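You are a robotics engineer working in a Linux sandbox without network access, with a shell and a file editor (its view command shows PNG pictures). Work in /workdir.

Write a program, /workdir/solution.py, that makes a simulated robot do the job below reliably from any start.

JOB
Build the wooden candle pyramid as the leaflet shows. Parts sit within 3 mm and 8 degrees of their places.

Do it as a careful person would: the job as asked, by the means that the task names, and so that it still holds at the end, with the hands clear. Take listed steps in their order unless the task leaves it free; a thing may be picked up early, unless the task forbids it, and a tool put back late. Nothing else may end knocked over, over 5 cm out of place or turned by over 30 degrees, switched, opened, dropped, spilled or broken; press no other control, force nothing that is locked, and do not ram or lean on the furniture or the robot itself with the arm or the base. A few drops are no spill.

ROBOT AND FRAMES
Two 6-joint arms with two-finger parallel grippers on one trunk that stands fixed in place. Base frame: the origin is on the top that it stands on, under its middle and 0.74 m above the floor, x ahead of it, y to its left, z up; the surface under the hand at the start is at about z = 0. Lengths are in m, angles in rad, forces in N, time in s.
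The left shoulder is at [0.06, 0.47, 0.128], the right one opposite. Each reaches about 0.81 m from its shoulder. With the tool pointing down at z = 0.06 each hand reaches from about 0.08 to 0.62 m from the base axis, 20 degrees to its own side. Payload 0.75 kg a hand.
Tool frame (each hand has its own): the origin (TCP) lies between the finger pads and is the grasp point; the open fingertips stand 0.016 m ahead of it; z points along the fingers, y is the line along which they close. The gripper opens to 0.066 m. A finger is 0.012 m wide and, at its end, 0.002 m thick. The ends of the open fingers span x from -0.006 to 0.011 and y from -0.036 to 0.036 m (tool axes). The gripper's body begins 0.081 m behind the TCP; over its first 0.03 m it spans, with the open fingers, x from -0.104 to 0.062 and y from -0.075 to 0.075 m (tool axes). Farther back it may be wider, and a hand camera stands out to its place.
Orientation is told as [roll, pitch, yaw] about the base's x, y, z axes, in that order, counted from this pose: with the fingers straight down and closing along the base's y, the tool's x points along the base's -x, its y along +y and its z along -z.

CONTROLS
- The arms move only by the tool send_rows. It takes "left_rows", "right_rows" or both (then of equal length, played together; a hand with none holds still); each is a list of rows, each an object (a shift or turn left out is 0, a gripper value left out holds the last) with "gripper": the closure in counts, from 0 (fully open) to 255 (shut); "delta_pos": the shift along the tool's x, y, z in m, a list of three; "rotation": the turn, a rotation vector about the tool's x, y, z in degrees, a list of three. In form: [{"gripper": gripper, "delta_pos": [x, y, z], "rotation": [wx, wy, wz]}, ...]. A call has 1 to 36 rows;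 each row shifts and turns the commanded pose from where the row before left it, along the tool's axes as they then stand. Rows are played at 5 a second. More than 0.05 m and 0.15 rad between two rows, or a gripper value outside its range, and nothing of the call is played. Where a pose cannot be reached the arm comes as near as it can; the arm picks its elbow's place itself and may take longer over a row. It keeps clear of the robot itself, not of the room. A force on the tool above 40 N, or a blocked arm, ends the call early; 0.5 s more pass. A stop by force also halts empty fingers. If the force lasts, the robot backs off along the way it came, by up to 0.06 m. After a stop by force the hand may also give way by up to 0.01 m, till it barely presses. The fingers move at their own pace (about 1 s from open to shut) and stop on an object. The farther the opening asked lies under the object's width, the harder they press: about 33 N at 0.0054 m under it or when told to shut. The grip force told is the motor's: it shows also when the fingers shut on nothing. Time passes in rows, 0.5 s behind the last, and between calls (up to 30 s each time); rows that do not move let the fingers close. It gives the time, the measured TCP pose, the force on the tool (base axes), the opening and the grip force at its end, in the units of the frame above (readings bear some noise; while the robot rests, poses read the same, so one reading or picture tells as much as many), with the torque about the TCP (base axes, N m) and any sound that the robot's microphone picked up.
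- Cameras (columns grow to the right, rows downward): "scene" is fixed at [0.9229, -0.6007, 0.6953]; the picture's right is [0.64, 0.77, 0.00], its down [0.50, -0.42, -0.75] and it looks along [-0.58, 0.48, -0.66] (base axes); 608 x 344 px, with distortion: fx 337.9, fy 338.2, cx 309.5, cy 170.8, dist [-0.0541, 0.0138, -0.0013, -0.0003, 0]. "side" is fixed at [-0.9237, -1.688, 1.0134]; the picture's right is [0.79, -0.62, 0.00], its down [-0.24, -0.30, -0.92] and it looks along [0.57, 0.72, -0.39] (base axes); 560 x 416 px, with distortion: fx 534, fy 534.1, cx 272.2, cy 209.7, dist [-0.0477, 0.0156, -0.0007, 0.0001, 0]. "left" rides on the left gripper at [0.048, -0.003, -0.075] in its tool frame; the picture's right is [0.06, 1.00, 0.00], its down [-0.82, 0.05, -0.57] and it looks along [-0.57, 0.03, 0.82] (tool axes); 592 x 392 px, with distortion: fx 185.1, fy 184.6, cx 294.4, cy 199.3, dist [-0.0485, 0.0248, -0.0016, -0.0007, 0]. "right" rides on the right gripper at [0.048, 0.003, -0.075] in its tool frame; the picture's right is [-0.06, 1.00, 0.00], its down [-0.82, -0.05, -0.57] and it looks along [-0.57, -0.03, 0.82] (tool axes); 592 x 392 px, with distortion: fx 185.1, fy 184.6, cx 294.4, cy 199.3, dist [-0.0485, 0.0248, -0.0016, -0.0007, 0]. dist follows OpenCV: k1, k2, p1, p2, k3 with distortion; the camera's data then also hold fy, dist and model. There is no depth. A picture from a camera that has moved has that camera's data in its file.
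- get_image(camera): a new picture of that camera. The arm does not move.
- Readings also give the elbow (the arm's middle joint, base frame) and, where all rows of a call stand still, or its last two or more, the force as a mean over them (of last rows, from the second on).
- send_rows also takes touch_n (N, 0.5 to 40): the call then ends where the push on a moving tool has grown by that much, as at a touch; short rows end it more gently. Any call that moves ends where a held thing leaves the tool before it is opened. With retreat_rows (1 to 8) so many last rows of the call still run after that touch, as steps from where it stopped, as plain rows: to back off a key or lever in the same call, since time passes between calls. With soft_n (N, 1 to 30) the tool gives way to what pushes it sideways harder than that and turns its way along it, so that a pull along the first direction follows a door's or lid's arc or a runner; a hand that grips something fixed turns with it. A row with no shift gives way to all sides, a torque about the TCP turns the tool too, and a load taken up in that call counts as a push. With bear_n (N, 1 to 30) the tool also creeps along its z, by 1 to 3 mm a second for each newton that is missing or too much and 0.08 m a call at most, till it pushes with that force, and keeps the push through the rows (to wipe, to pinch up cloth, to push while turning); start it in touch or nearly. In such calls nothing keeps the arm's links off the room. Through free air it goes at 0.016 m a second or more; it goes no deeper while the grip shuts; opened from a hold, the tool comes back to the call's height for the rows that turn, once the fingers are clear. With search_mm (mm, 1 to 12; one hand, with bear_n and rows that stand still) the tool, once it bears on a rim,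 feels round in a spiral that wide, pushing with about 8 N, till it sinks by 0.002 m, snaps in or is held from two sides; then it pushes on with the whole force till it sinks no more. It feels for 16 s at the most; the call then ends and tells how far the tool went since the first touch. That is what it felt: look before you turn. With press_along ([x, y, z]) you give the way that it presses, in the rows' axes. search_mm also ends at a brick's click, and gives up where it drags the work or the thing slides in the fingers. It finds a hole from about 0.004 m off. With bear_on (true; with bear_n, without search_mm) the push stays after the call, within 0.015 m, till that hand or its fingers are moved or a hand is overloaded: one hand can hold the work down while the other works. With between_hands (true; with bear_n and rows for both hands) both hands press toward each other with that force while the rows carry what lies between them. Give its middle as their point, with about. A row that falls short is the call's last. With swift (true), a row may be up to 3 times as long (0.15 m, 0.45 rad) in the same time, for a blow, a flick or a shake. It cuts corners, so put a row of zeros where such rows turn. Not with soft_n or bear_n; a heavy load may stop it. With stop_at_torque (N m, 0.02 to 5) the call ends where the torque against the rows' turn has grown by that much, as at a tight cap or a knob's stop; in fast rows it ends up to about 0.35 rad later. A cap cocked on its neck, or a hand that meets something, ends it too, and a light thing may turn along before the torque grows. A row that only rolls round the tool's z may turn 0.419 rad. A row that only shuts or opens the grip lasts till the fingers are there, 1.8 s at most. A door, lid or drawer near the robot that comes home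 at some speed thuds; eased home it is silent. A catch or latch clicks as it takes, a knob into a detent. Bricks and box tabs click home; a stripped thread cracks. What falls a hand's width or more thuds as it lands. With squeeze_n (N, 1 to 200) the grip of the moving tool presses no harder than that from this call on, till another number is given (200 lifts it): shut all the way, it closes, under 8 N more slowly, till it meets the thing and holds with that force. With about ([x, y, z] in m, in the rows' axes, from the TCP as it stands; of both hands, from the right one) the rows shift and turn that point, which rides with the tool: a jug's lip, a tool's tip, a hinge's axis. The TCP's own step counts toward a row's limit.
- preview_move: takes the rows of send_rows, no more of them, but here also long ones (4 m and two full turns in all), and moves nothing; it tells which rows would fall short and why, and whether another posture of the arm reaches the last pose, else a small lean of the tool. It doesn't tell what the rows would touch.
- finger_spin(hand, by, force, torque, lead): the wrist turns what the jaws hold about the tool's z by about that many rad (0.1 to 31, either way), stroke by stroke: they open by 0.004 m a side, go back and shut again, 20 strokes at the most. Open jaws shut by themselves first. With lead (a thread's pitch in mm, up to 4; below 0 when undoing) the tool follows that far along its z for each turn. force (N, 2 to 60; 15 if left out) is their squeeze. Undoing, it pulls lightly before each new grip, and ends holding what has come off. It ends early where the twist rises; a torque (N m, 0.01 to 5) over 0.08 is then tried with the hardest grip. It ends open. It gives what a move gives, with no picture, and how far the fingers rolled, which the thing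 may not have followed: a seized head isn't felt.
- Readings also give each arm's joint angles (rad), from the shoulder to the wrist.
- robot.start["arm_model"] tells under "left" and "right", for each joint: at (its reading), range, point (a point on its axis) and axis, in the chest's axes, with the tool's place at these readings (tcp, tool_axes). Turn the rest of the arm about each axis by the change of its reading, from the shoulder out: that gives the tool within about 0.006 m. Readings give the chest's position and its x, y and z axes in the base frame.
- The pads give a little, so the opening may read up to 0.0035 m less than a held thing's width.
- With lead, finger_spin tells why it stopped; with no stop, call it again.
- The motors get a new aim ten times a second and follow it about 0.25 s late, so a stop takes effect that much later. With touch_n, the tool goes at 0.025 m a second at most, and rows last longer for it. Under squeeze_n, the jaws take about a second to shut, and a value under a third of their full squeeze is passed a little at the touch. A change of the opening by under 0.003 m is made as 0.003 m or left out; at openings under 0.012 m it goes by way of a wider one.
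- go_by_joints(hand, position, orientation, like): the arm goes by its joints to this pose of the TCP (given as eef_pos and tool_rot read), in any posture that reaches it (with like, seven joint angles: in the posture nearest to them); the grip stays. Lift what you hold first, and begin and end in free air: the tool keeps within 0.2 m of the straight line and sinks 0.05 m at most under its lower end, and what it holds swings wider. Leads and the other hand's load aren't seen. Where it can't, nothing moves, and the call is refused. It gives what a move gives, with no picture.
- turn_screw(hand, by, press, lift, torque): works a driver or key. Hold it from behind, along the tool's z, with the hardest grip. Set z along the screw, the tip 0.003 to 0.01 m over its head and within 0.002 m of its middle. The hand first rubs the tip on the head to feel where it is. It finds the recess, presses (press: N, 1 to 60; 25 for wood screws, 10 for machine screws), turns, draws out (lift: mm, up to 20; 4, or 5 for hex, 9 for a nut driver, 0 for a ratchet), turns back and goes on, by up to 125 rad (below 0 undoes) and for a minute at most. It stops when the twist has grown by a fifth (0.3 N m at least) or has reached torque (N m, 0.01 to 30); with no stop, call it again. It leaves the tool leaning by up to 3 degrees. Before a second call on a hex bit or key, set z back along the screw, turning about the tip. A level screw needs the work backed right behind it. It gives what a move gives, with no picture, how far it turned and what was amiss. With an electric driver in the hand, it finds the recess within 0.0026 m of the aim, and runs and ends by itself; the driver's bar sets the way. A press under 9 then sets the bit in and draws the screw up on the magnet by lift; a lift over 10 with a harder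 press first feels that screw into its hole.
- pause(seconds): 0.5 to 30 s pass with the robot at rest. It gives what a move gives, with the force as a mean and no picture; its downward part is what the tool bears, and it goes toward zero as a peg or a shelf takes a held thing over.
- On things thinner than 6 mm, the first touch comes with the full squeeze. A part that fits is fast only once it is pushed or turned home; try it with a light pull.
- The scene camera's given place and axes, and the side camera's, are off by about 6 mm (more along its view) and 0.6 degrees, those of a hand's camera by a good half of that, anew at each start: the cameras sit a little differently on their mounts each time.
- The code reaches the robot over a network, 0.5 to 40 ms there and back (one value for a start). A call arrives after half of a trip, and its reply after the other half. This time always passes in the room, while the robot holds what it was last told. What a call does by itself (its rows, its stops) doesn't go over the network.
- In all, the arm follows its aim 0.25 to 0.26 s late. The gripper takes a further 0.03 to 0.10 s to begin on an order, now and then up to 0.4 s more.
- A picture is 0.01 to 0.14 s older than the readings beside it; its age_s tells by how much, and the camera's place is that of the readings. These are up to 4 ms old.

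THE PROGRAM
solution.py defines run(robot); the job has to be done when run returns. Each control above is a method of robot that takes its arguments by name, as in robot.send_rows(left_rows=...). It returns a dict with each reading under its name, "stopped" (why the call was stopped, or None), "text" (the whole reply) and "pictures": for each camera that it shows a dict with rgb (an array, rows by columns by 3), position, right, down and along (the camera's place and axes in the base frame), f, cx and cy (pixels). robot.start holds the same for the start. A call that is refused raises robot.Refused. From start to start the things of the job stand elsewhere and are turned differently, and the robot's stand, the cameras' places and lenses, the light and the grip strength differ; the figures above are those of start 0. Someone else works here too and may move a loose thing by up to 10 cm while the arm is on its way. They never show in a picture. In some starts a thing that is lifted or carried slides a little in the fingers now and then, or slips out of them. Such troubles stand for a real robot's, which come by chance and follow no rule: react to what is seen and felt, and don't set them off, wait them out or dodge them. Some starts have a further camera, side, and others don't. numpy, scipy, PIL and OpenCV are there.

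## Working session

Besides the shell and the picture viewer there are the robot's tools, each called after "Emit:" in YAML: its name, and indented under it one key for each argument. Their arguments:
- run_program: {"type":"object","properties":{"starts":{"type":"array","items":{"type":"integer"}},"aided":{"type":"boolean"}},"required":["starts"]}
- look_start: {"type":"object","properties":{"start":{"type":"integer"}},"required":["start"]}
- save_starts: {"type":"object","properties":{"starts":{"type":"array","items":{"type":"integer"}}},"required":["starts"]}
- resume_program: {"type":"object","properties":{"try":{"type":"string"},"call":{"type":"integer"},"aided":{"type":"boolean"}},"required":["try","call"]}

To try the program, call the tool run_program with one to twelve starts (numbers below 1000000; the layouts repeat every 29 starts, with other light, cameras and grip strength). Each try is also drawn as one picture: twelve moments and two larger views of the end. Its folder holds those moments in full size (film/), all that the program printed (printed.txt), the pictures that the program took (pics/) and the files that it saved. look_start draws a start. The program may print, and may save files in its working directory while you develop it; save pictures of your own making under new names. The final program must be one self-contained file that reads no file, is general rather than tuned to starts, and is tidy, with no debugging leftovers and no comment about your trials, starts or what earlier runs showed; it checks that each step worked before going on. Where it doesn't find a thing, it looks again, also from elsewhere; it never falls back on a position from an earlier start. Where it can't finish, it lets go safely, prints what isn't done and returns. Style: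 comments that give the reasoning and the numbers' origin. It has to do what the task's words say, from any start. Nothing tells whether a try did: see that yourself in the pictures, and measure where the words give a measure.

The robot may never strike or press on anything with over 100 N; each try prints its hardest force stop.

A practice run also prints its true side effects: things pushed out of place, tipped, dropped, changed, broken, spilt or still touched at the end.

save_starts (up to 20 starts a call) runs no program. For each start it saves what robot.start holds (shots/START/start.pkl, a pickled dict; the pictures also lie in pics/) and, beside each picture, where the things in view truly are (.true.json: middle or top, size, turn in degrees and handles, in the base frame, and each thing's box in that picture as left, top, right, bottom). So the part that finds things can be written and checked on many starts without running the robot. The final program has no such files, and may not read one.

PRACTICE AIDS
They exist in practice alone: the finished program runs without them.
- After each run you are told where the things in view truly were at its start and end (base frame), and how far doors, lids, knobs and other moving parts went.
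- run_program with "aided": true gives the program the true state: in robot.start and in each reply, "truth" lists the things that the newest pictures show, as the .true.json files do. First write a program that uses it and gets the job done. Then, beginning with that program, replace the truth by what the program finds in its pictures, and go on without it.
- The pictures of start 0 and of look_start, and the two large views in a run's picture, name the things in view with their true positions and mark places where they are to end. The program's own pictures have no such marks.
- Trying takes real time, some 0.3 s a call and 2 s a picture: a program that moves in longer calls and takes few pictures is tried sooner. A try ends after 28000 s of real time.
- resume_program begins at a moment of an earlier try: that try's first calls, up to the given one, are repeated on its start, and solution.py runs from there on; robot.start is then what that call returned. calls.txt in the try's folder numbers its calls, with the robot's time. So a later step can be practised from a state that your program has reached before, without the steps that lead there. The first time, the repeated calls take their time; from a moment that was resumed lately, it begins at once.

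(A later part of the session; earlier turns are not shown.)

```bash
cd /workdir; cat src/40_space.py src/45_calibrate.py src/46_find.py
```

```text
# ---------------------------------------------------------------------------- keeping clear

def spheres():
    """Spheres (centre, radius) on one finger and on the rest of the hand, finest at the fingertip."""
    finger = FINGERS[1][1].surface
    tip = finger[:, 2] > -12 * MM
    fine, coarse, palm = thinned(finger[tip], 4.5 * MM), thinned(finger[~tip], 13 * MM), thinned(PALM.surface, 26 * MM)
    return (np.vstack([np.c_[fine, np.zeros(len(fine))], np.c_[coarse, np.full(len(coarse), 2 * MM)]]),
            np.c_[palm, np.full(len(palm), 6 * MM)])


FINGER_SPHERES, PALM_SPHERES = spheres()
AMPLE = 30 * MM  # clearances are not told apart beyond this


def hand_spheres(gap):
    finger = FINGER_SPHERES + [0, gap / 2, 0, 0]
    return np.vstack([finger, finger * [1, -1, 1, 1], PALM_SPHERES])


def ease(Q):
    """A cost for postures: it grows toward the joints' limits and is infinite out of reach."""
    margin = np.minimum(Q - LOWEST, HIGHEST - Q)
    return np.nan_to_num((0.1 / (margin + 0.1)).sum(-1) + 0.1 * np.abs(Q[..., 3]) + 0.05 * np.abs(Q[..., 5]), nan=np.inf)


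def least_distance(points, radii, solids, table=True):
    """For each set of spheres (first axis), how near it comes to the solids or the table."""
    best = np.minimum((points[..., 2] - radii).min(1), AMPLE) if table else np.full(len(points), AMPLE)
    low, high = points.min(1) - radii.max() - AMPLE, points.max(1) + radii.max() + AMPLE
    for shape, T in solids:
        box = apply(T, shape.corners)
        sets = np.flatnonzero(((low < box.max(0)) & (high > box.min(0))).all(1) & (best > 0))
        if len(sets):
            P = apply(inv(T), points[sets].reshape(-1, 3)).reshape(len(sets), -1, 3)
            beyond = np.maximum(shape.corners[0] - P, P - shape.corners[-1]).max(2) - radii
            i, j = np.nonzero(beyond < best[sets, None])
            np.minimum.at(best, sets[i], np.maximum(shape.distance(P[i, j]), beyond[i, j] + radii[j]) - radii[j])
    return best


class Space:
    """The two arms among the things on the table."""

    def __init__(self, robot):
        self.robot = robot
        self.arms = [Arm(robot, "left"), Arm(robot, "right")]
        self.bodies = []
        self.unseen = []  # solids that stand for whatever has not been looked at yet

    def other(self, arm):
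        return self.arms[arm is self.arms[0]]

    def solids(self, arm, skip=()):
        """What is in the arm's way; skip may name bodies and the other arm."""
        other = self.other(arm)
        return (FIXTURES + self.unseen + ([] if other in skip else other.solids())
                + [(b.shape, b.place) for b in self.bodies if b.holder is not arm and b not in skip and b.holder not in skip])

    @staticmethod
    def room(H, gap, solids, table=True):
        """Clearance of a hand at work, where the fingertips need only a third of what the rest needs."""
        shape = hand_spheres(gap)
        tips = shape[:, 3] == 0
        return np.minimum(3 * least_distance(apply(H, shape[tips, :3]), shape[tips, 3], solids, table),
                          least_distance(apply(H, shape[~tips, :3]), shape[~tips, 3], solids, table))

    def clearance(self, arm, Q, gap=None, skip=(), load=True):
        """How near the arm, at each of the joint vectors Q, comes to anything; with load, what it holds counts."""
        shape = hand_spheres(arm.gap if gap is None else gap)
        if load and arm.held:
            skin = apply(arm.held.own, thinned(arm.held.shape.skin, 7 * MM))
            shape = np.vstack([shape, np.c_[skin, np.zeros(len(skin))]])
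        elbow, wrist, _ = (T[:, None, :3, 3] for T in arm.frames(Q + arm.zeros))
        share = np.linspace(0, 1, 9)[:, None]
        links = np.hstack([elbow + share * (wrist - elbow), elbow + share[1:4] * (arm.shoulder - elbow)])
        return least_distance(np.hstack([apply(arm.hand(Q), shape[:, :3]), links]),
                              np.r_[shape[:, 3], np.full(links.shape[1], 0.04)], self.solids(arm, skip))

    def route(self, arm, goal, gap=None, margin=15 * MM):
        """Joint stops from where the arm is to the goal, or None. The margin allows for the arm's lag; it
        shrinks toward ends that lie closer to something themselves."""
        start = arm.q
        ends = arm.hand(np.array([start, goal]))[:, :3, 3]
        room = 0.7 * self.clearance(arm, np.array([start, goal]), gap) - 0.5 * MM

        def length(a, b):
            T = arm.tool(np.linspace(a, b, 5))
            steps = change(T[:-1], T[1:])
            return np.linalg.norm(steps[:, :3], axis=1).sum() + 0.12 * np.linalg.norm(steps[:, 3:], axis=1).sum()

        def free(a, b):
            Q = np.linspace(a, b, 2 + int(length(a, b) / 0.012))
            away = np.linalg.norm(arm.hand(Q)[:, None, :3, 3] - ends, axis=2)
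            need = np.minimum((room + 0.2 * away).min(1), margin)
            return all((self.clearance(arm, Q[k::4], gap) > need[k::4]).all() for k in (2, 0, 1, 3) if len(Q[k::4]))

        def exits(q):
            """The joints themselves and those reached from them by rising or drawing back, nearest first."""
            H, found = arm.hand(q), [q]
            for far in (0.05, 0.1, 0.16, 0.24):
                inward = unit((arm.shoulder - H[:3, 3]) * [1, 1, 0])
                ways = np.array([UP, -H[:3, 2], unit(UP + inward), inward, *unit(UP + RANDOM.normal(size=(2, 3)))])
                found += [p for p in arm.joints(pose(far * ways) @ H) if np.isfinite(p).all() and free(q, p)]
            return found

        if free(start, goal):
            return [goal]
        outs, ins = exits(start), exits(goal)
        pairs = sorted(((a, b) for a in outs for b in ins), key=lambda p: length(start, p[0]) + length(*p) + length(p[1], goal))
        ways = [[a, b] for a, b in pairs[1:25]]
        for a, b in pairs[:60:2]:  # by way of a folded posture, high above everything
            middle = (a + b) / 2
            middle[1:3] = RANDOM.uniform([-0.9, 0.9], [-0.1, 1.7])
            ways.append([a, middle, b])
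        for way in ways + [[a, np.r_[a[0], -0.8, 1.4, a[3:]], np.r_[b[0], -0.8, 1.4, b[3:]], b] for a, b in pairs[::5]]:
            if all(free(a, b) for a, b in zip(way, way[1:])):
                return [q for q in way if q is not start and q is not goal] + [goal]
        return None

    def travel(self, arm, goal, gap=None):
        """Go to these joints, opening or closing empty fingers to `gap` on the way. False if no way is free."""
        stops = self.route(arm, goal, None if gap is None else max(gap, arm.gap))
        if stops is None:
            return False
        if not arm.swing(stops, grip=None if gap is None else counts(gap)):
            raise Trouble(f"the {arm.side} arm was stopped on its way")
        return True

    def look(self, arm):
        picture = self.robot.get_image(camera=arm.side)["pictures"][arm.side]
        return View(arm, arm.q, self.bodies, self.other(arm), picture)
# ---------------------------------------------------------------------------- calibration

def find_fingers(view):
    """Place a camera on its hand from the open fingers in its picture."""
    arm, tips = view.arm, Body("tips", None)
    tips.holder, tips.own = arm, np.eye(4)
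    view.near_screens = []
    loose = spread(arm.eye, 4, 0.4)  # the task's error of a hand's camera
    search([view], tips, loose)
    fit([view], {tips: (np.eye(4), loose)})
    arm.eye = inv(tips.own) @ arm.eye
    arm.calibrate(arm.errors)


class Calibration:
    """Learns both arms' errors from pictures of the base, whose place on the table is learnt with them."""

    # Deviations of an arm's errors, set to give the 2 to 6 degrees and some millimetres that the task tells.
    ARM = np.r_[[0.03] * 6, [0.005] * 3, [0.005] * 3, [0.002] * 3, [0.002] * 3]

    def __init__(self, arms, base):
        self.arms, self.base, self.origin = arms, base, base.own
        self.sizes = np.r_[self.ARM, self.ARM, 0.05, 0.05, 0.5]
        self.x, self.cover = np.zeros(len(self.sizes)), np.eye(len(self.sizes))
        self.sights = []

    def adopt(self, x):
        errors = x * self.sizes
        for k, arm in enumerate(self.arms):
            arm.calibrate(errors[18 * k:18 * k + 18])
        self.base.own = self.origin @ shift(*errors[36:38]) @ turn(2, errors[38])

    def slopes(self, measure):
        """A measure's value and its slopes by each unknown."""
        values = []
        for nudge in np.vstack([1e-4 * np.eye(len(self.x)), 0 * self.x]):
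            self.adopt(self.x + nudge)
            values.append(measure())
        return values[-1], (np.array(values[:-1]) - values[-1]).T / 1e-4

    def misses(self):
        blocks = []
        for arm in self.arms:
            mine = [s for s in self.sights if s[0].arm is arm]
            if mine:
                views, seen, root = zip(*mine)
                miss = change(self.base.own @ np.array(seen), arm.camera(np.array([v.q for v in views])))
                blocks.append(np.einsum("kij,kj->ki", np.array(root), miss))
        return np.vstack(blocks).ravel()

    def solve(self):
        for _ in range(3):
            miss, J = self.slopes(self.misses)
            trust = np.repeat(1 / (1 + (miss.reshape(-1, 6) ** 2).mean(1) / 4), 6)  # a false fit must not drag the rest
            self.cover = np.linalg.inv(J.T @ (J * trust[:, None]) + np.eye(len(self.x)))
            self.x = self.x - self.cover @ (J.T @ (trust * miss) + self.x)
        self.adopt(self.x)

    def add(self, view):
        """Find the base in this view, within what is still unknown, and learn from it."""
        arm, probe = view.arm, Body("base", self.base.own)
        view.C = arm.camera(view.q)
        _, J = self.slopes(lambda: change(probe.own, view.C @ inv(arm.camera(view.q)) @ self.base.own))
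        doubt = np.linalg.cholesky(J @ self.cover @ J.T + np.diag([1e-6] * 3 + [3e-5] * 3))
        turned = np.linalg.norm(doubt[5]) > 0.2
        search([view], probe, doubt * ([[1]] * 5 + [[0.3 if turned else 1]]),
               [probe.own @ turn(2, k * 15 * DEG) for k in (range(-4, 4) if turned else (0, 0))])
        view.C = view.expected = self.base.own @ inv(probe.own) @ view.C
        usual, view.spread = view.spread, spread(shift(z=0.25), 10, 4)
        share, count = fit([view], {self.base: spread(np.eye(4), 0.001, 0.001)})[self.base]
        view.spread = usual
        if share < 0.35 or count < 80:
            return False
        # Edge errors run alike along an outline, and the arm's model itself is good to 0.3 mm and 1.5 mrad.
        doubt = np.linalg.inv(view.firmness / 3 + np.eye(6)) + np.diag([0.3 * MM] * 3 + [0.0012] * 3) ** 2
        self.sights.append((view, inv(self.base.own) @ view.C, np.linalg.cholesky(np.linalg.inv(doubt)).T))
        self.solve()
        return True
# ---------------------------------------------------------------------------- finding things

class Map:
    """Pictures laid over one another as seen from above, on a grid over a region (x0, x1, y0, y1)."""

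    CELL = 2.5 * MM

    def __init__(self, views, region):
        self.views, self.corner = views, np.array(region[::2])
        self.x, self.y = np.meshgrid(np.arange(*region[:2], self.CELL), np.arange(*region[2:], self.CELL), indexing="ij")
        self.sights = {}

    def lay(self, images, masks, z):
        """The mean of the images at height z, near and steep sights counting most."""
        if z not in self.sights:
            self.sights[z] = []
            for view in self.views:
                P = apply(inv(view.C), np.c_[self.x.ravel(), self.y.ravel(), np.full(self.x.size, z)])
                far = np.linalg.norm(P, axis=1)
                cells = np.flatnonzero((far < 0.55) & (P[:, 2] > 0.55 * far))
                uv = view.project(P[cells])
                good = view.covers(P[cells], uv)
                u, v = np.round(uv[good]).astype(np.int32).T
                self.sights[z].append((cells[good].astype(np.int32), v * view.size[0] + u,
                                       (abs(view.C[2, 3] - z) ** 3 / far[cells[good]] ** 6).astype(np.float32)))
        total, weights = np.zeros(self.x.size, np.float32), np.full(self.x.size, 1.0, np.float32)
        for (cells, pixels, weight), image, mask in zip(self.sights[z], images, masks):
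            weight = weight * mask.ravel()[pixels]
            total[cells] += weight * image.ravel()[pixels]
            weights[cells] += weight
        return (total / weights).reshape(self.x.shape)


TABLE = (-0.14, 0.74, -0.74, 0.68)  # holds the green top
PERIOD = dict(base=120, turntable=120, yoke=120, hub=60, rack=180, star=180, rail=360, vane=360, leaflet=360)  # symmetries, degrees
# Directions in a part that can point up when it has fallen (faces of its convex hull under its centre of mass).
FALLEN = dict(vane=[(0, 0.22, -0.97), (0, 0.71, -0.71), (-0.19, -0.68, 0.71)], tree=[(0.97, 0, -0.25)], snowman=[(1, 0, -0.1)],
              bell=[(1, 0, -0.12)], pillar=[(1, 0, 0)], candle=[(1, 0, 0)], star=[(0, 1, 0)], yoke=[(0, 0, -1)],
              hub=[(0.6, 0, 0.8), (1, 0, 0), (0.4, 0, -0.9)], turntable=[(0.28, 0, 0.96), (0.95, 0, -0.3)])


def resting(kind, up, raised=0.0):
    """The pose in which a part lies on the table with this direction of its own pointing up."""
    R = Rotation.align_vectors([UP], [unit(np.array(up, float))])[0].as_matrix()
    middle = R @ SHAPES[kind].middle * (kind == "vane" or up[2] < 1)
    return pose((-middle[0], -middle[1], raised - (SHAPES[kind].surface @ R[2]).min()), R)


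def rests(kind, fallen=False):
    """How a part may be found. Vanes lie on either side, stand in or across the rail, or lean on it."""
    if kind == "vane":
        usual = [resting(kind, up) for up in ((0.16, -0.98, 0.09), (0.18, 0.98, 0), (0.35, 0, 0.94), (-0.2, 0, 0.98))]
        usual.append(resting(kind, UP, 8 * MM))
    else:
        usual = [np.eye(4)]
    return usual + [resting(kind, up) for up in FALLEN.get(kind, ()) if fallen]


def stencil(points):
    """Per layer of 10 mm, the weights that compare a footprint with the 5 mm around it."""
    points = points[points[:, 2] < 55 * MM]
    half = int(np.abs(points[:, :2]).max() / Map.CELL) + 5
    layer = np.zeros((2 * half + 1, 2 * half + 1), np.uint8)
    i, j = np.round(points[:, :2] / Map.CELL).astype(int).T + half
    np.maximum.at(layer, (i, j), 1 + np.clip(points[:, 2] / (10 * MM), 0, 4).astype(np.uint8))
    layer = cv2.morphologyEx(layer, cv2.MORPH_CLOSE, np.ones((3, 3)))
    near, wide = (cv2.dilate(layer, cv2.getStructuringElement(cv2.MORPH_ELLIPSE, (k, k))) for k in (3, 7))
    ring = wide * (near == 0)
    return {(10 * k - 5) * MM: ((layer == k) / np.count_nonzero(layer) - 0.8 * (ring == k) / np.count_nonzero(ring)).astype(np.float32)
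            for k in np.unique(layer[layer > 0]).tolist()}


class Finder:
    """Finds things in a set of views: by colour and footprint in the map, then by their edges in the best views."""

    SURE = 1.12  # search score plus share of edges found: over 1.2 on the right thing, under 1 on others

    def __init__(self, views, region, known):
        self.views, self.map, self.known = views, Map(views, region), []
        self.masks = [view.open_to([]) for view in views]
        self.likeness = {}
        green = self.map.lay([view.likeness("table") for view in views], self.masks, 0.0) > 0.6
        cells = np.argwhere(cv2.morphologyEx(green.astype(np.uint8), cv2.MORPH_OPEN, np.ones((9, 9))))
        top = np.zeros(green.shape, np.uint8)
        if len(cells):
            cv2.fillConvexPoly(top, np.round(cv2.boxPoints(cv2.minAreaRect(cells[:, ::-1].astype(np.float32)))).astype(np.int32), 1)
        self.on_table = cv2.erode(top, np.ones((9, 9))) > 0
        for body in known:
            self.accept(body)

    def accept(self, body):
        """Count a body as explained. The rail stays in the pictures, since vanes lie on it."""
        self.known.append(body)
        if body.kind != "rail":
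            self.masks = [mask * view.open_to([body], hands=False) for mask, view in zip(self.masks, self.views)]

    def peaks(self, kind, rests, count):
        """The poses at which the part's footprint suits the map best."""
        colour, layers, shape = COLOURS[kind], {}, SHAPES[kind]
        if colour not in self.likeness:
            self.likeness[colour] = [view.likeness(colour).astype(np.float16) for view in self.views]
        step = min(15, np.degrees(8 * MM / shape.radius))
        poses = [turn(2, a * DEG) @ rest for rest in rests
                 for a in ((-4, 0, 4) if kind == "leaflet" else np.arange(0, 360 if lean(rest) > 0.05 else PERIOD.get(kind, 1), step))]
        best, which = np.full(self.map.x.shape, -1.0, np.float32), np.zeros(self.map.x.shape, int)
        for k, T in enumerate(poses):
            score = 0
            for z, weights in stencil(apply(T, shape.surface)).items():
                if z not in layers:
                    layers[z] = self.map.lay(self.likeness[colour], self.masks, z)
                score = score + cv2.filter2D(layers[z], -1, weights, borderType=cv2.BORDER_CONSTANT)
            which[score > best], best = k, np.maximum(best, score)
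        best[~self.on_table] = -1
        while count and best.max() > 0.1:
            at, count = np.unravel_index(best.argmax(), best.shape), count - 1
            yield shift(self.map.x[at], self.map.y[at]) @ poses[which[at]]
            best[np.hypot(self.map.x - self.map.x[at], self.map.y - self.map.y[at]) < max(0.02, 0.6 * shape.radius)] = -1

    def best_views(self, body, count=5):
        """The views that show most of the body, nearest first."""
        worth = []
        for view, mask in zip(self.views, self.masks):
            P = apply(view.seen(body), body.shape.skin[::1 + len(body.shape.skin) // 40])
            uv = view.project(P)
            worth.append((view.covers(P, uv) * view.sample(mask, uv[None])[0]).mean() ** 2 / np.linalg.norm(P.mean(0)))
        return [self.views[k] for k in np.argsort(worth)[::-1][:count] if worth[k] > 0.3]

    def verify(self, kind, seeds):
        """Fit a part from the best of these poses. Returns how well it suits the pictures, and the body."""
        body = Body(kind, seeds[0])
        views = self.best_views(body)
        if not views:
            return 0.0, body
        for view in views:
            view.bodies, view.C = self.known, view.expected
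        search(views, body, looseness(body, 5, 8), seeds, 300)
        score = search(views, body, looseness(body, 2, 4), count=300)[0][0]
        return score + fit(views, {body: looseness(body, 3, 5)})[body][0], body

    def seeds(self, kind, T):
        """T and the poses that have much the same footprint."""
        middle = pose(SHAPES[kind].middle)
        if kind == "vane":
            centre = T @ middle
            level = pose(centre[:3, 3] * [1, 1, 0]) @ turn(2, heading(T))
            return [T] + [level @ turn(2, way - heading(rest)) @ rest for rest in rests(kind) for way in (0, np.pi)]
        if lean(T) > 1:
            return [T, T @ middle @ turn(0, np.pi) @ inv(middle)]
        steps = {"rail": 180, "rack": 180, "base": 15, "turntable": 15, "hub": 15, "star": 30}.get(kind)
        return [T @ middle @ turn(2, a * DEG) @ inv(middle) for a in range(0, PERIOD[kind], steps)] if steps else [T]

    def find(self, kind, count=1, fallen=False):
        """Up to `count` parts of a kind that are not known yet."""
        found = []
        for T in self.peaks(kind, rests(kind, fallen), 2 * count + 6) if count else ():
            score, body = self.verify(kind, self.seeds(kind, T))
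            note('find', kind, score, body.place[:3, 3])
            skin = apply(body.own, body.shape.skin)
            if score > self.SURE and all((b.shape.distance(apply(inv(b.place), skin)) < MM).mean() < 0.25 for b in self.known):
                self.accept(body)
                found.append(body)
                if len(found) == count:
                    break
        return found


def looseness(body, mm, degrees):
    """The spread of a body on the table: one that stands can only slide and turn."""
    if body.kind == "vane" or lean(body.own) > 0.1:
        return upright_spread(body.own, mm, degrees, body.shape.middle)
    degrees = min(degrees, np.degrees(2 * mm * MM / body.shape.radius))
    return upright_spread(body.own, (mm, mm, 0.5), (0.3, 0.3, degrees if body.kind in PERIOD else 0.01))
```

```bash
cd /workdir; cat src/48_survey.py src/50_grasp.py
```

```text
# ---------------------------------------------------------------------------- the first look round

# Until the table has been seen, the hands stay above a slab that holds the tallest part (the spindle, 150 mm)
# and clear of a wedge that holds the leaflet on its stand.
UNSEEN = Shape(hulls=[prism(rectangle(-200, 800, -800, 800), 0, 160),
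                      [(x, y, z) for y in (-420, 420) for x, z in ((410, 0), (800, 0), (555, 270), (800, 270))]])
PARTS = dict(turntable=1, yoke=1, hub=1, tree=1, bell=1, vane=6, snowman=1)  # those that lie loose, easiest first


def overhead(arm, degrees, out, tilt, z=0.23):
    """Joints for a hand above the table: its bearing and distance from the shoulder and its outward tilt."""
    return arm.joints(pose(arm.shoulder * [1, 1, 0]) @ turn(2, arm.sign * degrees * DEG) @ shift(out, 0, z)
                      @ turn(1, -tilt * DEG) @ FINGERS_DOWN)


def aimed(centre, distance, elevation, count):
    """Random camera poses that show a point in the part of the picture that the fingers leave free."""
    return (pose(centre) @ turn(2, RANDOM.uniform(-np.pi, np.pi, count)) @ turn(1, (90 + RANDOM.uniform(*elevation, count)) * DEG)
            @ turn(2, RANDOM.normal(np.pi / 2, 0.5, count)) @ shift(z=-RANDOM.uniform(*distance, count))
            @ turn(0, -RANDOM.uniform(0.0, 0.45, count)))


class Survey(Space):
    """Gets to know the arms and the table."""

    def rest(self, arm):
        """Fold the arm away, above its own side."""
        for degrees in (-20, 15, -55):
            q = overhead(arm, degrees, 0.24, 0, 0.26)
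            if np.abs(q - arm.q).max() < 0.05 or self.clearance(arm, q[None])[0] > 10 * MM and self.travel(arm, q):
                arm.local = np.eye(4)
                return
        raise Trouble(f"the {arm.side} arm finds no way back")

    def tour(self, arm, stops):
        """Pictures from those of the stops that can be reached, nearest next."""
        stops = [q for q in stops if np.isfinite(q).all() and self.clearance(arm, q[None])[0] > 10 * MM]
        views = []
        while stops:
            if self.travel(arm, stops.pop(int(np.argmin([np.abs(q - arm.q).max() for q in stops])))):
                views.append(self.look(arm))
        return views

    def sweep(self, arm, offset=0):
        """Look down on the arm's side of the table, in two arcs round its foot."""
        return self.tour(arm, [overhead(arm, degrees + offset, 0.24, -10) for degrees in (-108, -72, -36, 0, 36)]
                         + [overhead(arm, degrees + offset, 0.41, 18) for degrees in (-82, -58, -34, -10, 14)])

    def around(self, arm, centre, count):
        """Pictures of the base from postures that differ as much as they can."""
        Q = arm.joints(aimed(centre, (0.22, 0.34), (35, 88), 3000) @ inv(arm.eye))
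        Q = Q[(Q[:, 4] > 0.4) & (np.abs(Q[:, 5]) < 2.2) & (np.abs(Q[:, 3]) < 1.6)][:400]
        Q = Q[self.clearance(arm, Q) > 12 * MM]
        stops = list(Q[:1])
        while 0 < len(stops) < count:
            stops.append(Q[np.min([np.linalg.norm((Q - q) * [2, 2, 2, 1, 1, 0.7], axis=1) for q in stops], 0).argmax()])
        return self.tour(arm, stops)

    def survey(self):
        self.unseen = [(UNSEEN, np.eye(4))]
        for arm in self.arms:
            find_fingers(View(arm, arm.q, [], self.other(arm), self.robot.start["pictures"][arm.side]))
            arm.sync()
        for arm in self.arms:
            self.rest(arm)
        views = []
        for arm in self.arms:
            views += self.sweep(arm)
            self.rest(arm)
        self.base = Body("base", next(Finder(views, TABLE, []).peaks("base", rests("base"), 1), None))
        if self.base.own is None:
            raise Trouble("the base is not to be seen")
        self.bodies.append(self.base)
        calibration = Calibration(self.arms, self.base)
        for arm in self.arms:
            close = self.around(arm, self.base.place[:3, 3], 8)
            if sum(calibration.add(view) for view in close) < 4:
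                raise Trouble(f"the {arm.side} camera can't make out the base")
            views += close
            self.rest(arm)
        for view in views:
            view.C = view.expected = view.arm.camera(view.q)
        for offset in (12, -12, None):
            if self.take_stock(views) or offset is None:
                break
            for arm in self.arms:
                views += self.sweep(arm, offset)
                self.rest(arm)
        self.unseen = []

    def all(self, kind):
        return [body for body in self.bodies if body.kind == kind]

    def take_stock(self, views):
        """Find what is not known yet. True if nothing is missing then."""
        finder, complete = Finder(views, TABLE, self.bodies), True
        for kind, count in dict(leaflet=1, rack=1, rail=1, holder=1, **PARTS).items():
            for body in finder.find(kind, count - len(self.all(kind))):
                self.bodies += [body] + self.contents(finder, body)
            complete &= len(self.all(kind)) == count
        return complete

    def contents(self, finder, stand):
        """The parts that stand in the rack (pillars in one row, candles in the other) or in the star's holder."""
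        found = []
        if stand.kind == "rack":
            rows = [[shift(x * MM, y * MM, 8 * MM) for y in (-60, 0, 60)] for x in (30, -30)]
            red = [sum(finder.verify("candle", [stand.place @ T])[0] for T in row) for row in rows]
            found = [Body(kind, T, stand) for kind, row in zip(("pillar", "candle"), rows[::1 if red[1] > red[0] else -1]) for T in row]
        elif stand.kind == "holder":
            found = [finder.verify("star", finder.seeds("star", stand.place @ shift(z=4.3 * MM)))[1]]
            found[0].attach(parent=stand)
        for body in found:
            finder.accept(body)
        return found


# ---------------------------------------------------------------------------- choosing grasps

PAD = shift(3.5 * MM, 0, 11 * MM)  # the middle of a pad in the fingers' frame; its tip is 6.5 mm on and 10 mm wide
BEARINGS = turn(2, np.arange(0, 360, 15) * DEG)
# Round parts: their width where they are held, and heights above which the fingertips stay (mm).
ROUND = dict(turntable=(8.1, (105, 128)), tree=(23.6, (9,)), snowman=(23.2, (12,)), bell=(18.9, (20,)),
             pillar=(15.8, (66, 92)), candle=(13.4, (38, 48)), hub=(16, (39.3,)))
OPEN, LET_GO = 14 * MM, 8 * MM  # how much wider than a part the fingers are before they take it, and after


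def pinches(frames, floor, tilts):
    """A part's poses in fingers that close along the frames' y, tilted by these degrees with the camera on the
    lower side. The cost prefers 25 degrees, from where the camera sees under the part."""
    t = np.repeat(np.array(tilts) * DEG, len(frames))
    height = shift(z=floor * MM + 6.5 * MM * np.cos(t) + 5 * MM * np.abs(np.sin(t)))
    return PAD @ turn(1, t) @ inv(np.tile(frames, (len(tilts), 1, 1)) @ height @ FINGERS_DOWN), 0.012 * np.abs(t / DEG - 25)


def grasps(kind, fallen=False):
    """All grasps of a part: its poses in the fingers, its widths there, their costs, and which serve to put it in."""
    tilts, both = range(-30, 61, 10), turn(2, np.array([0, np.pi]))
    if kind in ROUND:
        width, floors = ROUND[kind]
        sets = [(*pinches(BEARINGS, floor, range(-70, 131, 10) if fallen else tilts), width, True) for floor in floors]
        if fallen:  # close to the table, only the pads' ends get at it
            sets = [(shift(z=3 * MM) @ G, *rest) for G, *rest in sets]
    elif kind == "yoke":
        arms = turn(2, np.arange(3) * 120 * DEG) @ shift(39 * MM)
        sets = [(*pinches((arms[:, None] @ both).reshape(-1, 4, 4), 1.8, tilts), 21.8, True)]
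    elif kind == "star":
        sets = [(*pinches(both, 23, tilts), 6.6, True)]
    else:
        sets = [(*pinches(shift(9 * MM) @ both, 1.8, tilts), 7.7, True)]
        blade = shift(64 * MM, 0, 8.1 * MM) @ turn(0, 28.5 * DEG) @ BEARINGS @ turn(0, np.pi / 2)
        G = PAD @ inv((blade[:, None] @ both).reshape(-1, 4, 4))
        sets.append((G, np.zeros(len(G)), 2.6, False))
    return (np.vstack([s[0] for s in sets]), np.concatenate([np.full(len(s[0]), s[2] * MM) for s in sets]),
            np.concatenate([s[1] for s in sets]), np.concatenate([np.full(len(s[0]), s[3]) for s in sets]))


class Seat:
    """Where a part goes: its possible poses on a parent, and how deep it sinks in (mm)."""

    def __init__(self, parent, poses, depth):
        self.parent, self.poses, self.depth = parent, np.reshape(poses, (-1, 4, 4)), depth * MM


class Planner(Survey):
    def costs(self, arm, H, gap, lift, solids, carried=None):
        """The cost of working at each hand pose H, infinite where it can't be done. The hand must also get
        45 mm back along its fingers, and up by `lift`, where it need not clear what it carries."""
        flat = H.reshape(-1, 4, 4)
        _, first, back = np.unique(np.round(flat[:, :3].reshape(-1, 12) + 1e-4, 3), axis=0, return_index=True, return_inverse=True)
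        flat = flat[first]
        Q = arm.joints(np.array([flat @ shift(z=-d * MM) for d in (0, 12, 26, 45)] + [shift(z=lift * s) @ flat for s in (0.5, 1)]))
        cost, room = ease(Q).max(0), np.full(len(flat), AMPLE)
        for k, joints in enumerate(Q):
            alive = np.isfinite(cost) & (room > 2 * MM)
            if alive.any():
                near = solids + ([(carried.shape, carried.place)] if carried and k < 4 else [])
                room[alive] = np.minimum(room[alive], self.room(arm.hand(joints[alive]), gap, near))
        return np.where(room > 2 * MM, cost + 6 * MM / np.maximum(room, MM), np.inf)[back.ravel()].reshape(H.shape[:-2])

    def pick_costs(self, arm, body, G, widths):
        solids, cost = self.solids(arm, (body, self.other(arm))), np.full(len(G), np.inf)
        for width in np.unique(widths):
            some = widths == width
            cost[some] = self.costs(arm, body.place @ inv(G[some]), width + OPEN, 40 * MM, solids, body)
        return cost

    def seat_costs(self, arm, body, seat, G, width):
        """For each grasp and each pose of the seat."""
        H = seat.parent.place @ seat.poses @ inv(G)[:, None]
        return self.costs(arm, H, width + LET_GO, seat.depth + 20 * MM, self.solids(arm, (body, self.other(arm))))

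    def onward(self, arm, body, seat):
        """The grasps with which this arm can put the part in: poses in the fingers, their width, their costs."""
        G, widths, cost, final = grasps(body.kind, lean(body.place) > 0.5 and not body.holder)
        cost[final] += self.seat_costs(arm, body, seat, G[final], widths[0]).min(1)
        return G, widths, np.where(final, cost, np.inf)

    def choose(self, body, seat):
        """The ways to pick a part, best first: (arm, pose in the fingers, width). Those come last with
        which it has to change hands on the way."""
        onward = {arm: self.onward(arm, body, seat) for arm in self.arms}
        picks = {arm: self.pick_costs(arm, body, *onward[arm][:2]) for arm in self.arms}
        for direct in (True, False):
            ways = [(cost, arm, G, width) for arm in self.arms
                    for G, width, cost in zip(*onward[arm][:2], picks[arm] + (onward[arm][2] if direct else 0)) if np.isfinite(cost)]
            for _, arm, G, width in sorted(ways, key=lambda way: way[0])[:3 if direct else 40]:
                if direct or self.meetings(arm, body, G, width, onward[self.other(arm)]):
                    yield arm, G, width

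    def meetings(self, giver, body, held, width, onward):
        """Where a part, held like this, can pass to the other hand: (the giver's joints, the taker's grasp, its width)."""
        taker, (G, widths, cost) = self.other(giver), onward
        fit = np.flatnonzero(np.isfinite(cost))
        if not len(fit):
            return []
        # In the part's frame: the taker has to get in past the giver's fingers, and these out past the taker's.
        solids = [(shape, inv(held) @ shift(z=-back * MM) @ shift(y=s * (width + LET_GO) / 2))
                  for s, shape in FINGERS + [(0, PALM)] for back in (0, 20, 45)]
        room = np.min([self.room(inv(G[fit]) @ shift(z=-back * MM), widths[0] + OPEN, solids, False) for back in (0, 20, 45)], 0)
        cost = cost[fit] + np.where(room > 4 * MM, 12 * MM / np.maximum(room, MM), np.inf)
        fit, cost = (x[np.argsort(cost)[:min(24, np.isfinite(cost).sum())]] for x in (fit, cost))
        if not len(fit):
            return []
        n = 4000
        spot = RANDOM.uniform([0.1, -0.3, 0.1], [0.5, 0.3, 0.36], (n, 3))
        bearing = np.arctan2(*(spot - giver.shoulder).T[1::-1]) + RANDOM.normal(0, 0.6, n)
        H = pose(spot) @ turn(2, bearing) @ turn(1, -RANDOM.uniform(0, 1.3, n)) @ FINGERS_DOWN @ turn(2, RANDOM.uniform(-2.5, 2.5, n))
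        own = np.maximum(ease(giver.joints(H)), ease(giver.joints(H @ shift(z=-45 * MM))))
        H, own = H[np.isfinite(own)], own[np.isfinite(own)]
        T = (H @ held)[:, None] @ inv(G[fit])
        # A part that drops here should fall on the bare table, and not far.
        over = np.min([np.hypot(*(H[:, :2, 3] - apply(b.place, b.shape.middle[None])[0, :2]).T) - b.shape.radius
                       for b in self.bodies if b is not body and b.kind not in ("leaflet", "rail")], 0)
        total = (cost + np.maximum(ease(taker.joints(T)), ease(taker.joints(T @ shift(z=-45 * MM))))
                 + (own + 2 * H[:, 2, 3] + 8 * np.clip(0.05 - over, 0, 0.1))[:, None])
        found, solids = [], self.solids(giver, (body, taker))
        for i, k in zip(*np.unravel_index(np.argsort(total, None)[:300], total.shape)):
            if np.isfinite(total[i, k]) and len(found) < 3 and all(
                    self.room(P @ shift(z=-np.array([0, 45 * MM])), 0.04, solids).min() > 20 * MM for P in (H[i], T[i, k])):
                if least_distance(apply(H[i] @ held, body.shape.skin)[None], np.zeros(len(body.shape.skin)), solids)[0] > 25 * MM:
                    found.append((giver.joints(H[i]), G[fit[k]], widths[0]))
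        return found

    def sharpness(self, view, bodies, centre, reach):
        """How well a view would pin down each body's place (a 3 x 3 matrix), by its edges near the centre."""
        result = []
        for body, (points, _, normal, _, weight) in zip(bodies, view.edges(bodies)):
            P = apply(view.seen(body), points)
            g = normal * view.f / P[:, 2:]
            g = np.c_[g, -(g * P[:, :2]).sum(1) / P[:, 2]] @ view.C[:3, :3].T
            near = np.exp(-((apply(view.C, P) - centre) ** 2).sum(1) / reach ** 2)
            result.append(g.T @ (g * (weight * near)[:, None]) + np.eye(3) / (3 * MM) ** 2)
        return np.array(result)

    def go_and_see(self, arm, bodies, centre, reach, distance, partner=None, near=None):
        """Take the arm to where its view of the bodies adds most to the partner view's, preferring joints close
        to `near`. False if there is no such place."""
        other = self.other(arm)
        known = self.sharpness(partner, bodies, centre, reach) if partner else 0
        Q = arm.joints(aimed(centre, distance, (12, 80), 4000) @ inv(arm.eye))
        effort = 0.1 * ease(Q) + 0.06 * np.abs(Q - (arm.q if near is None else near)).max(1)
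        some = np.flatnonzero(np.isfinite(effort))[:260]
        some = some[self.clearance(arm, Q[some]) > 16 * MM][:50]
        cost = [np.log(np.trace(np.linalg.inv(known + self.sharpness(View(arm, q, self.bodies, other), bodies, centre, reach)),
                                axis1=1, axis2=2).sum()) / 2 for q in Q[some]] + effort[some]
        return any(self.travel(arm, Q[k]) for k in some[np.argsort(cost)[:5]])
```

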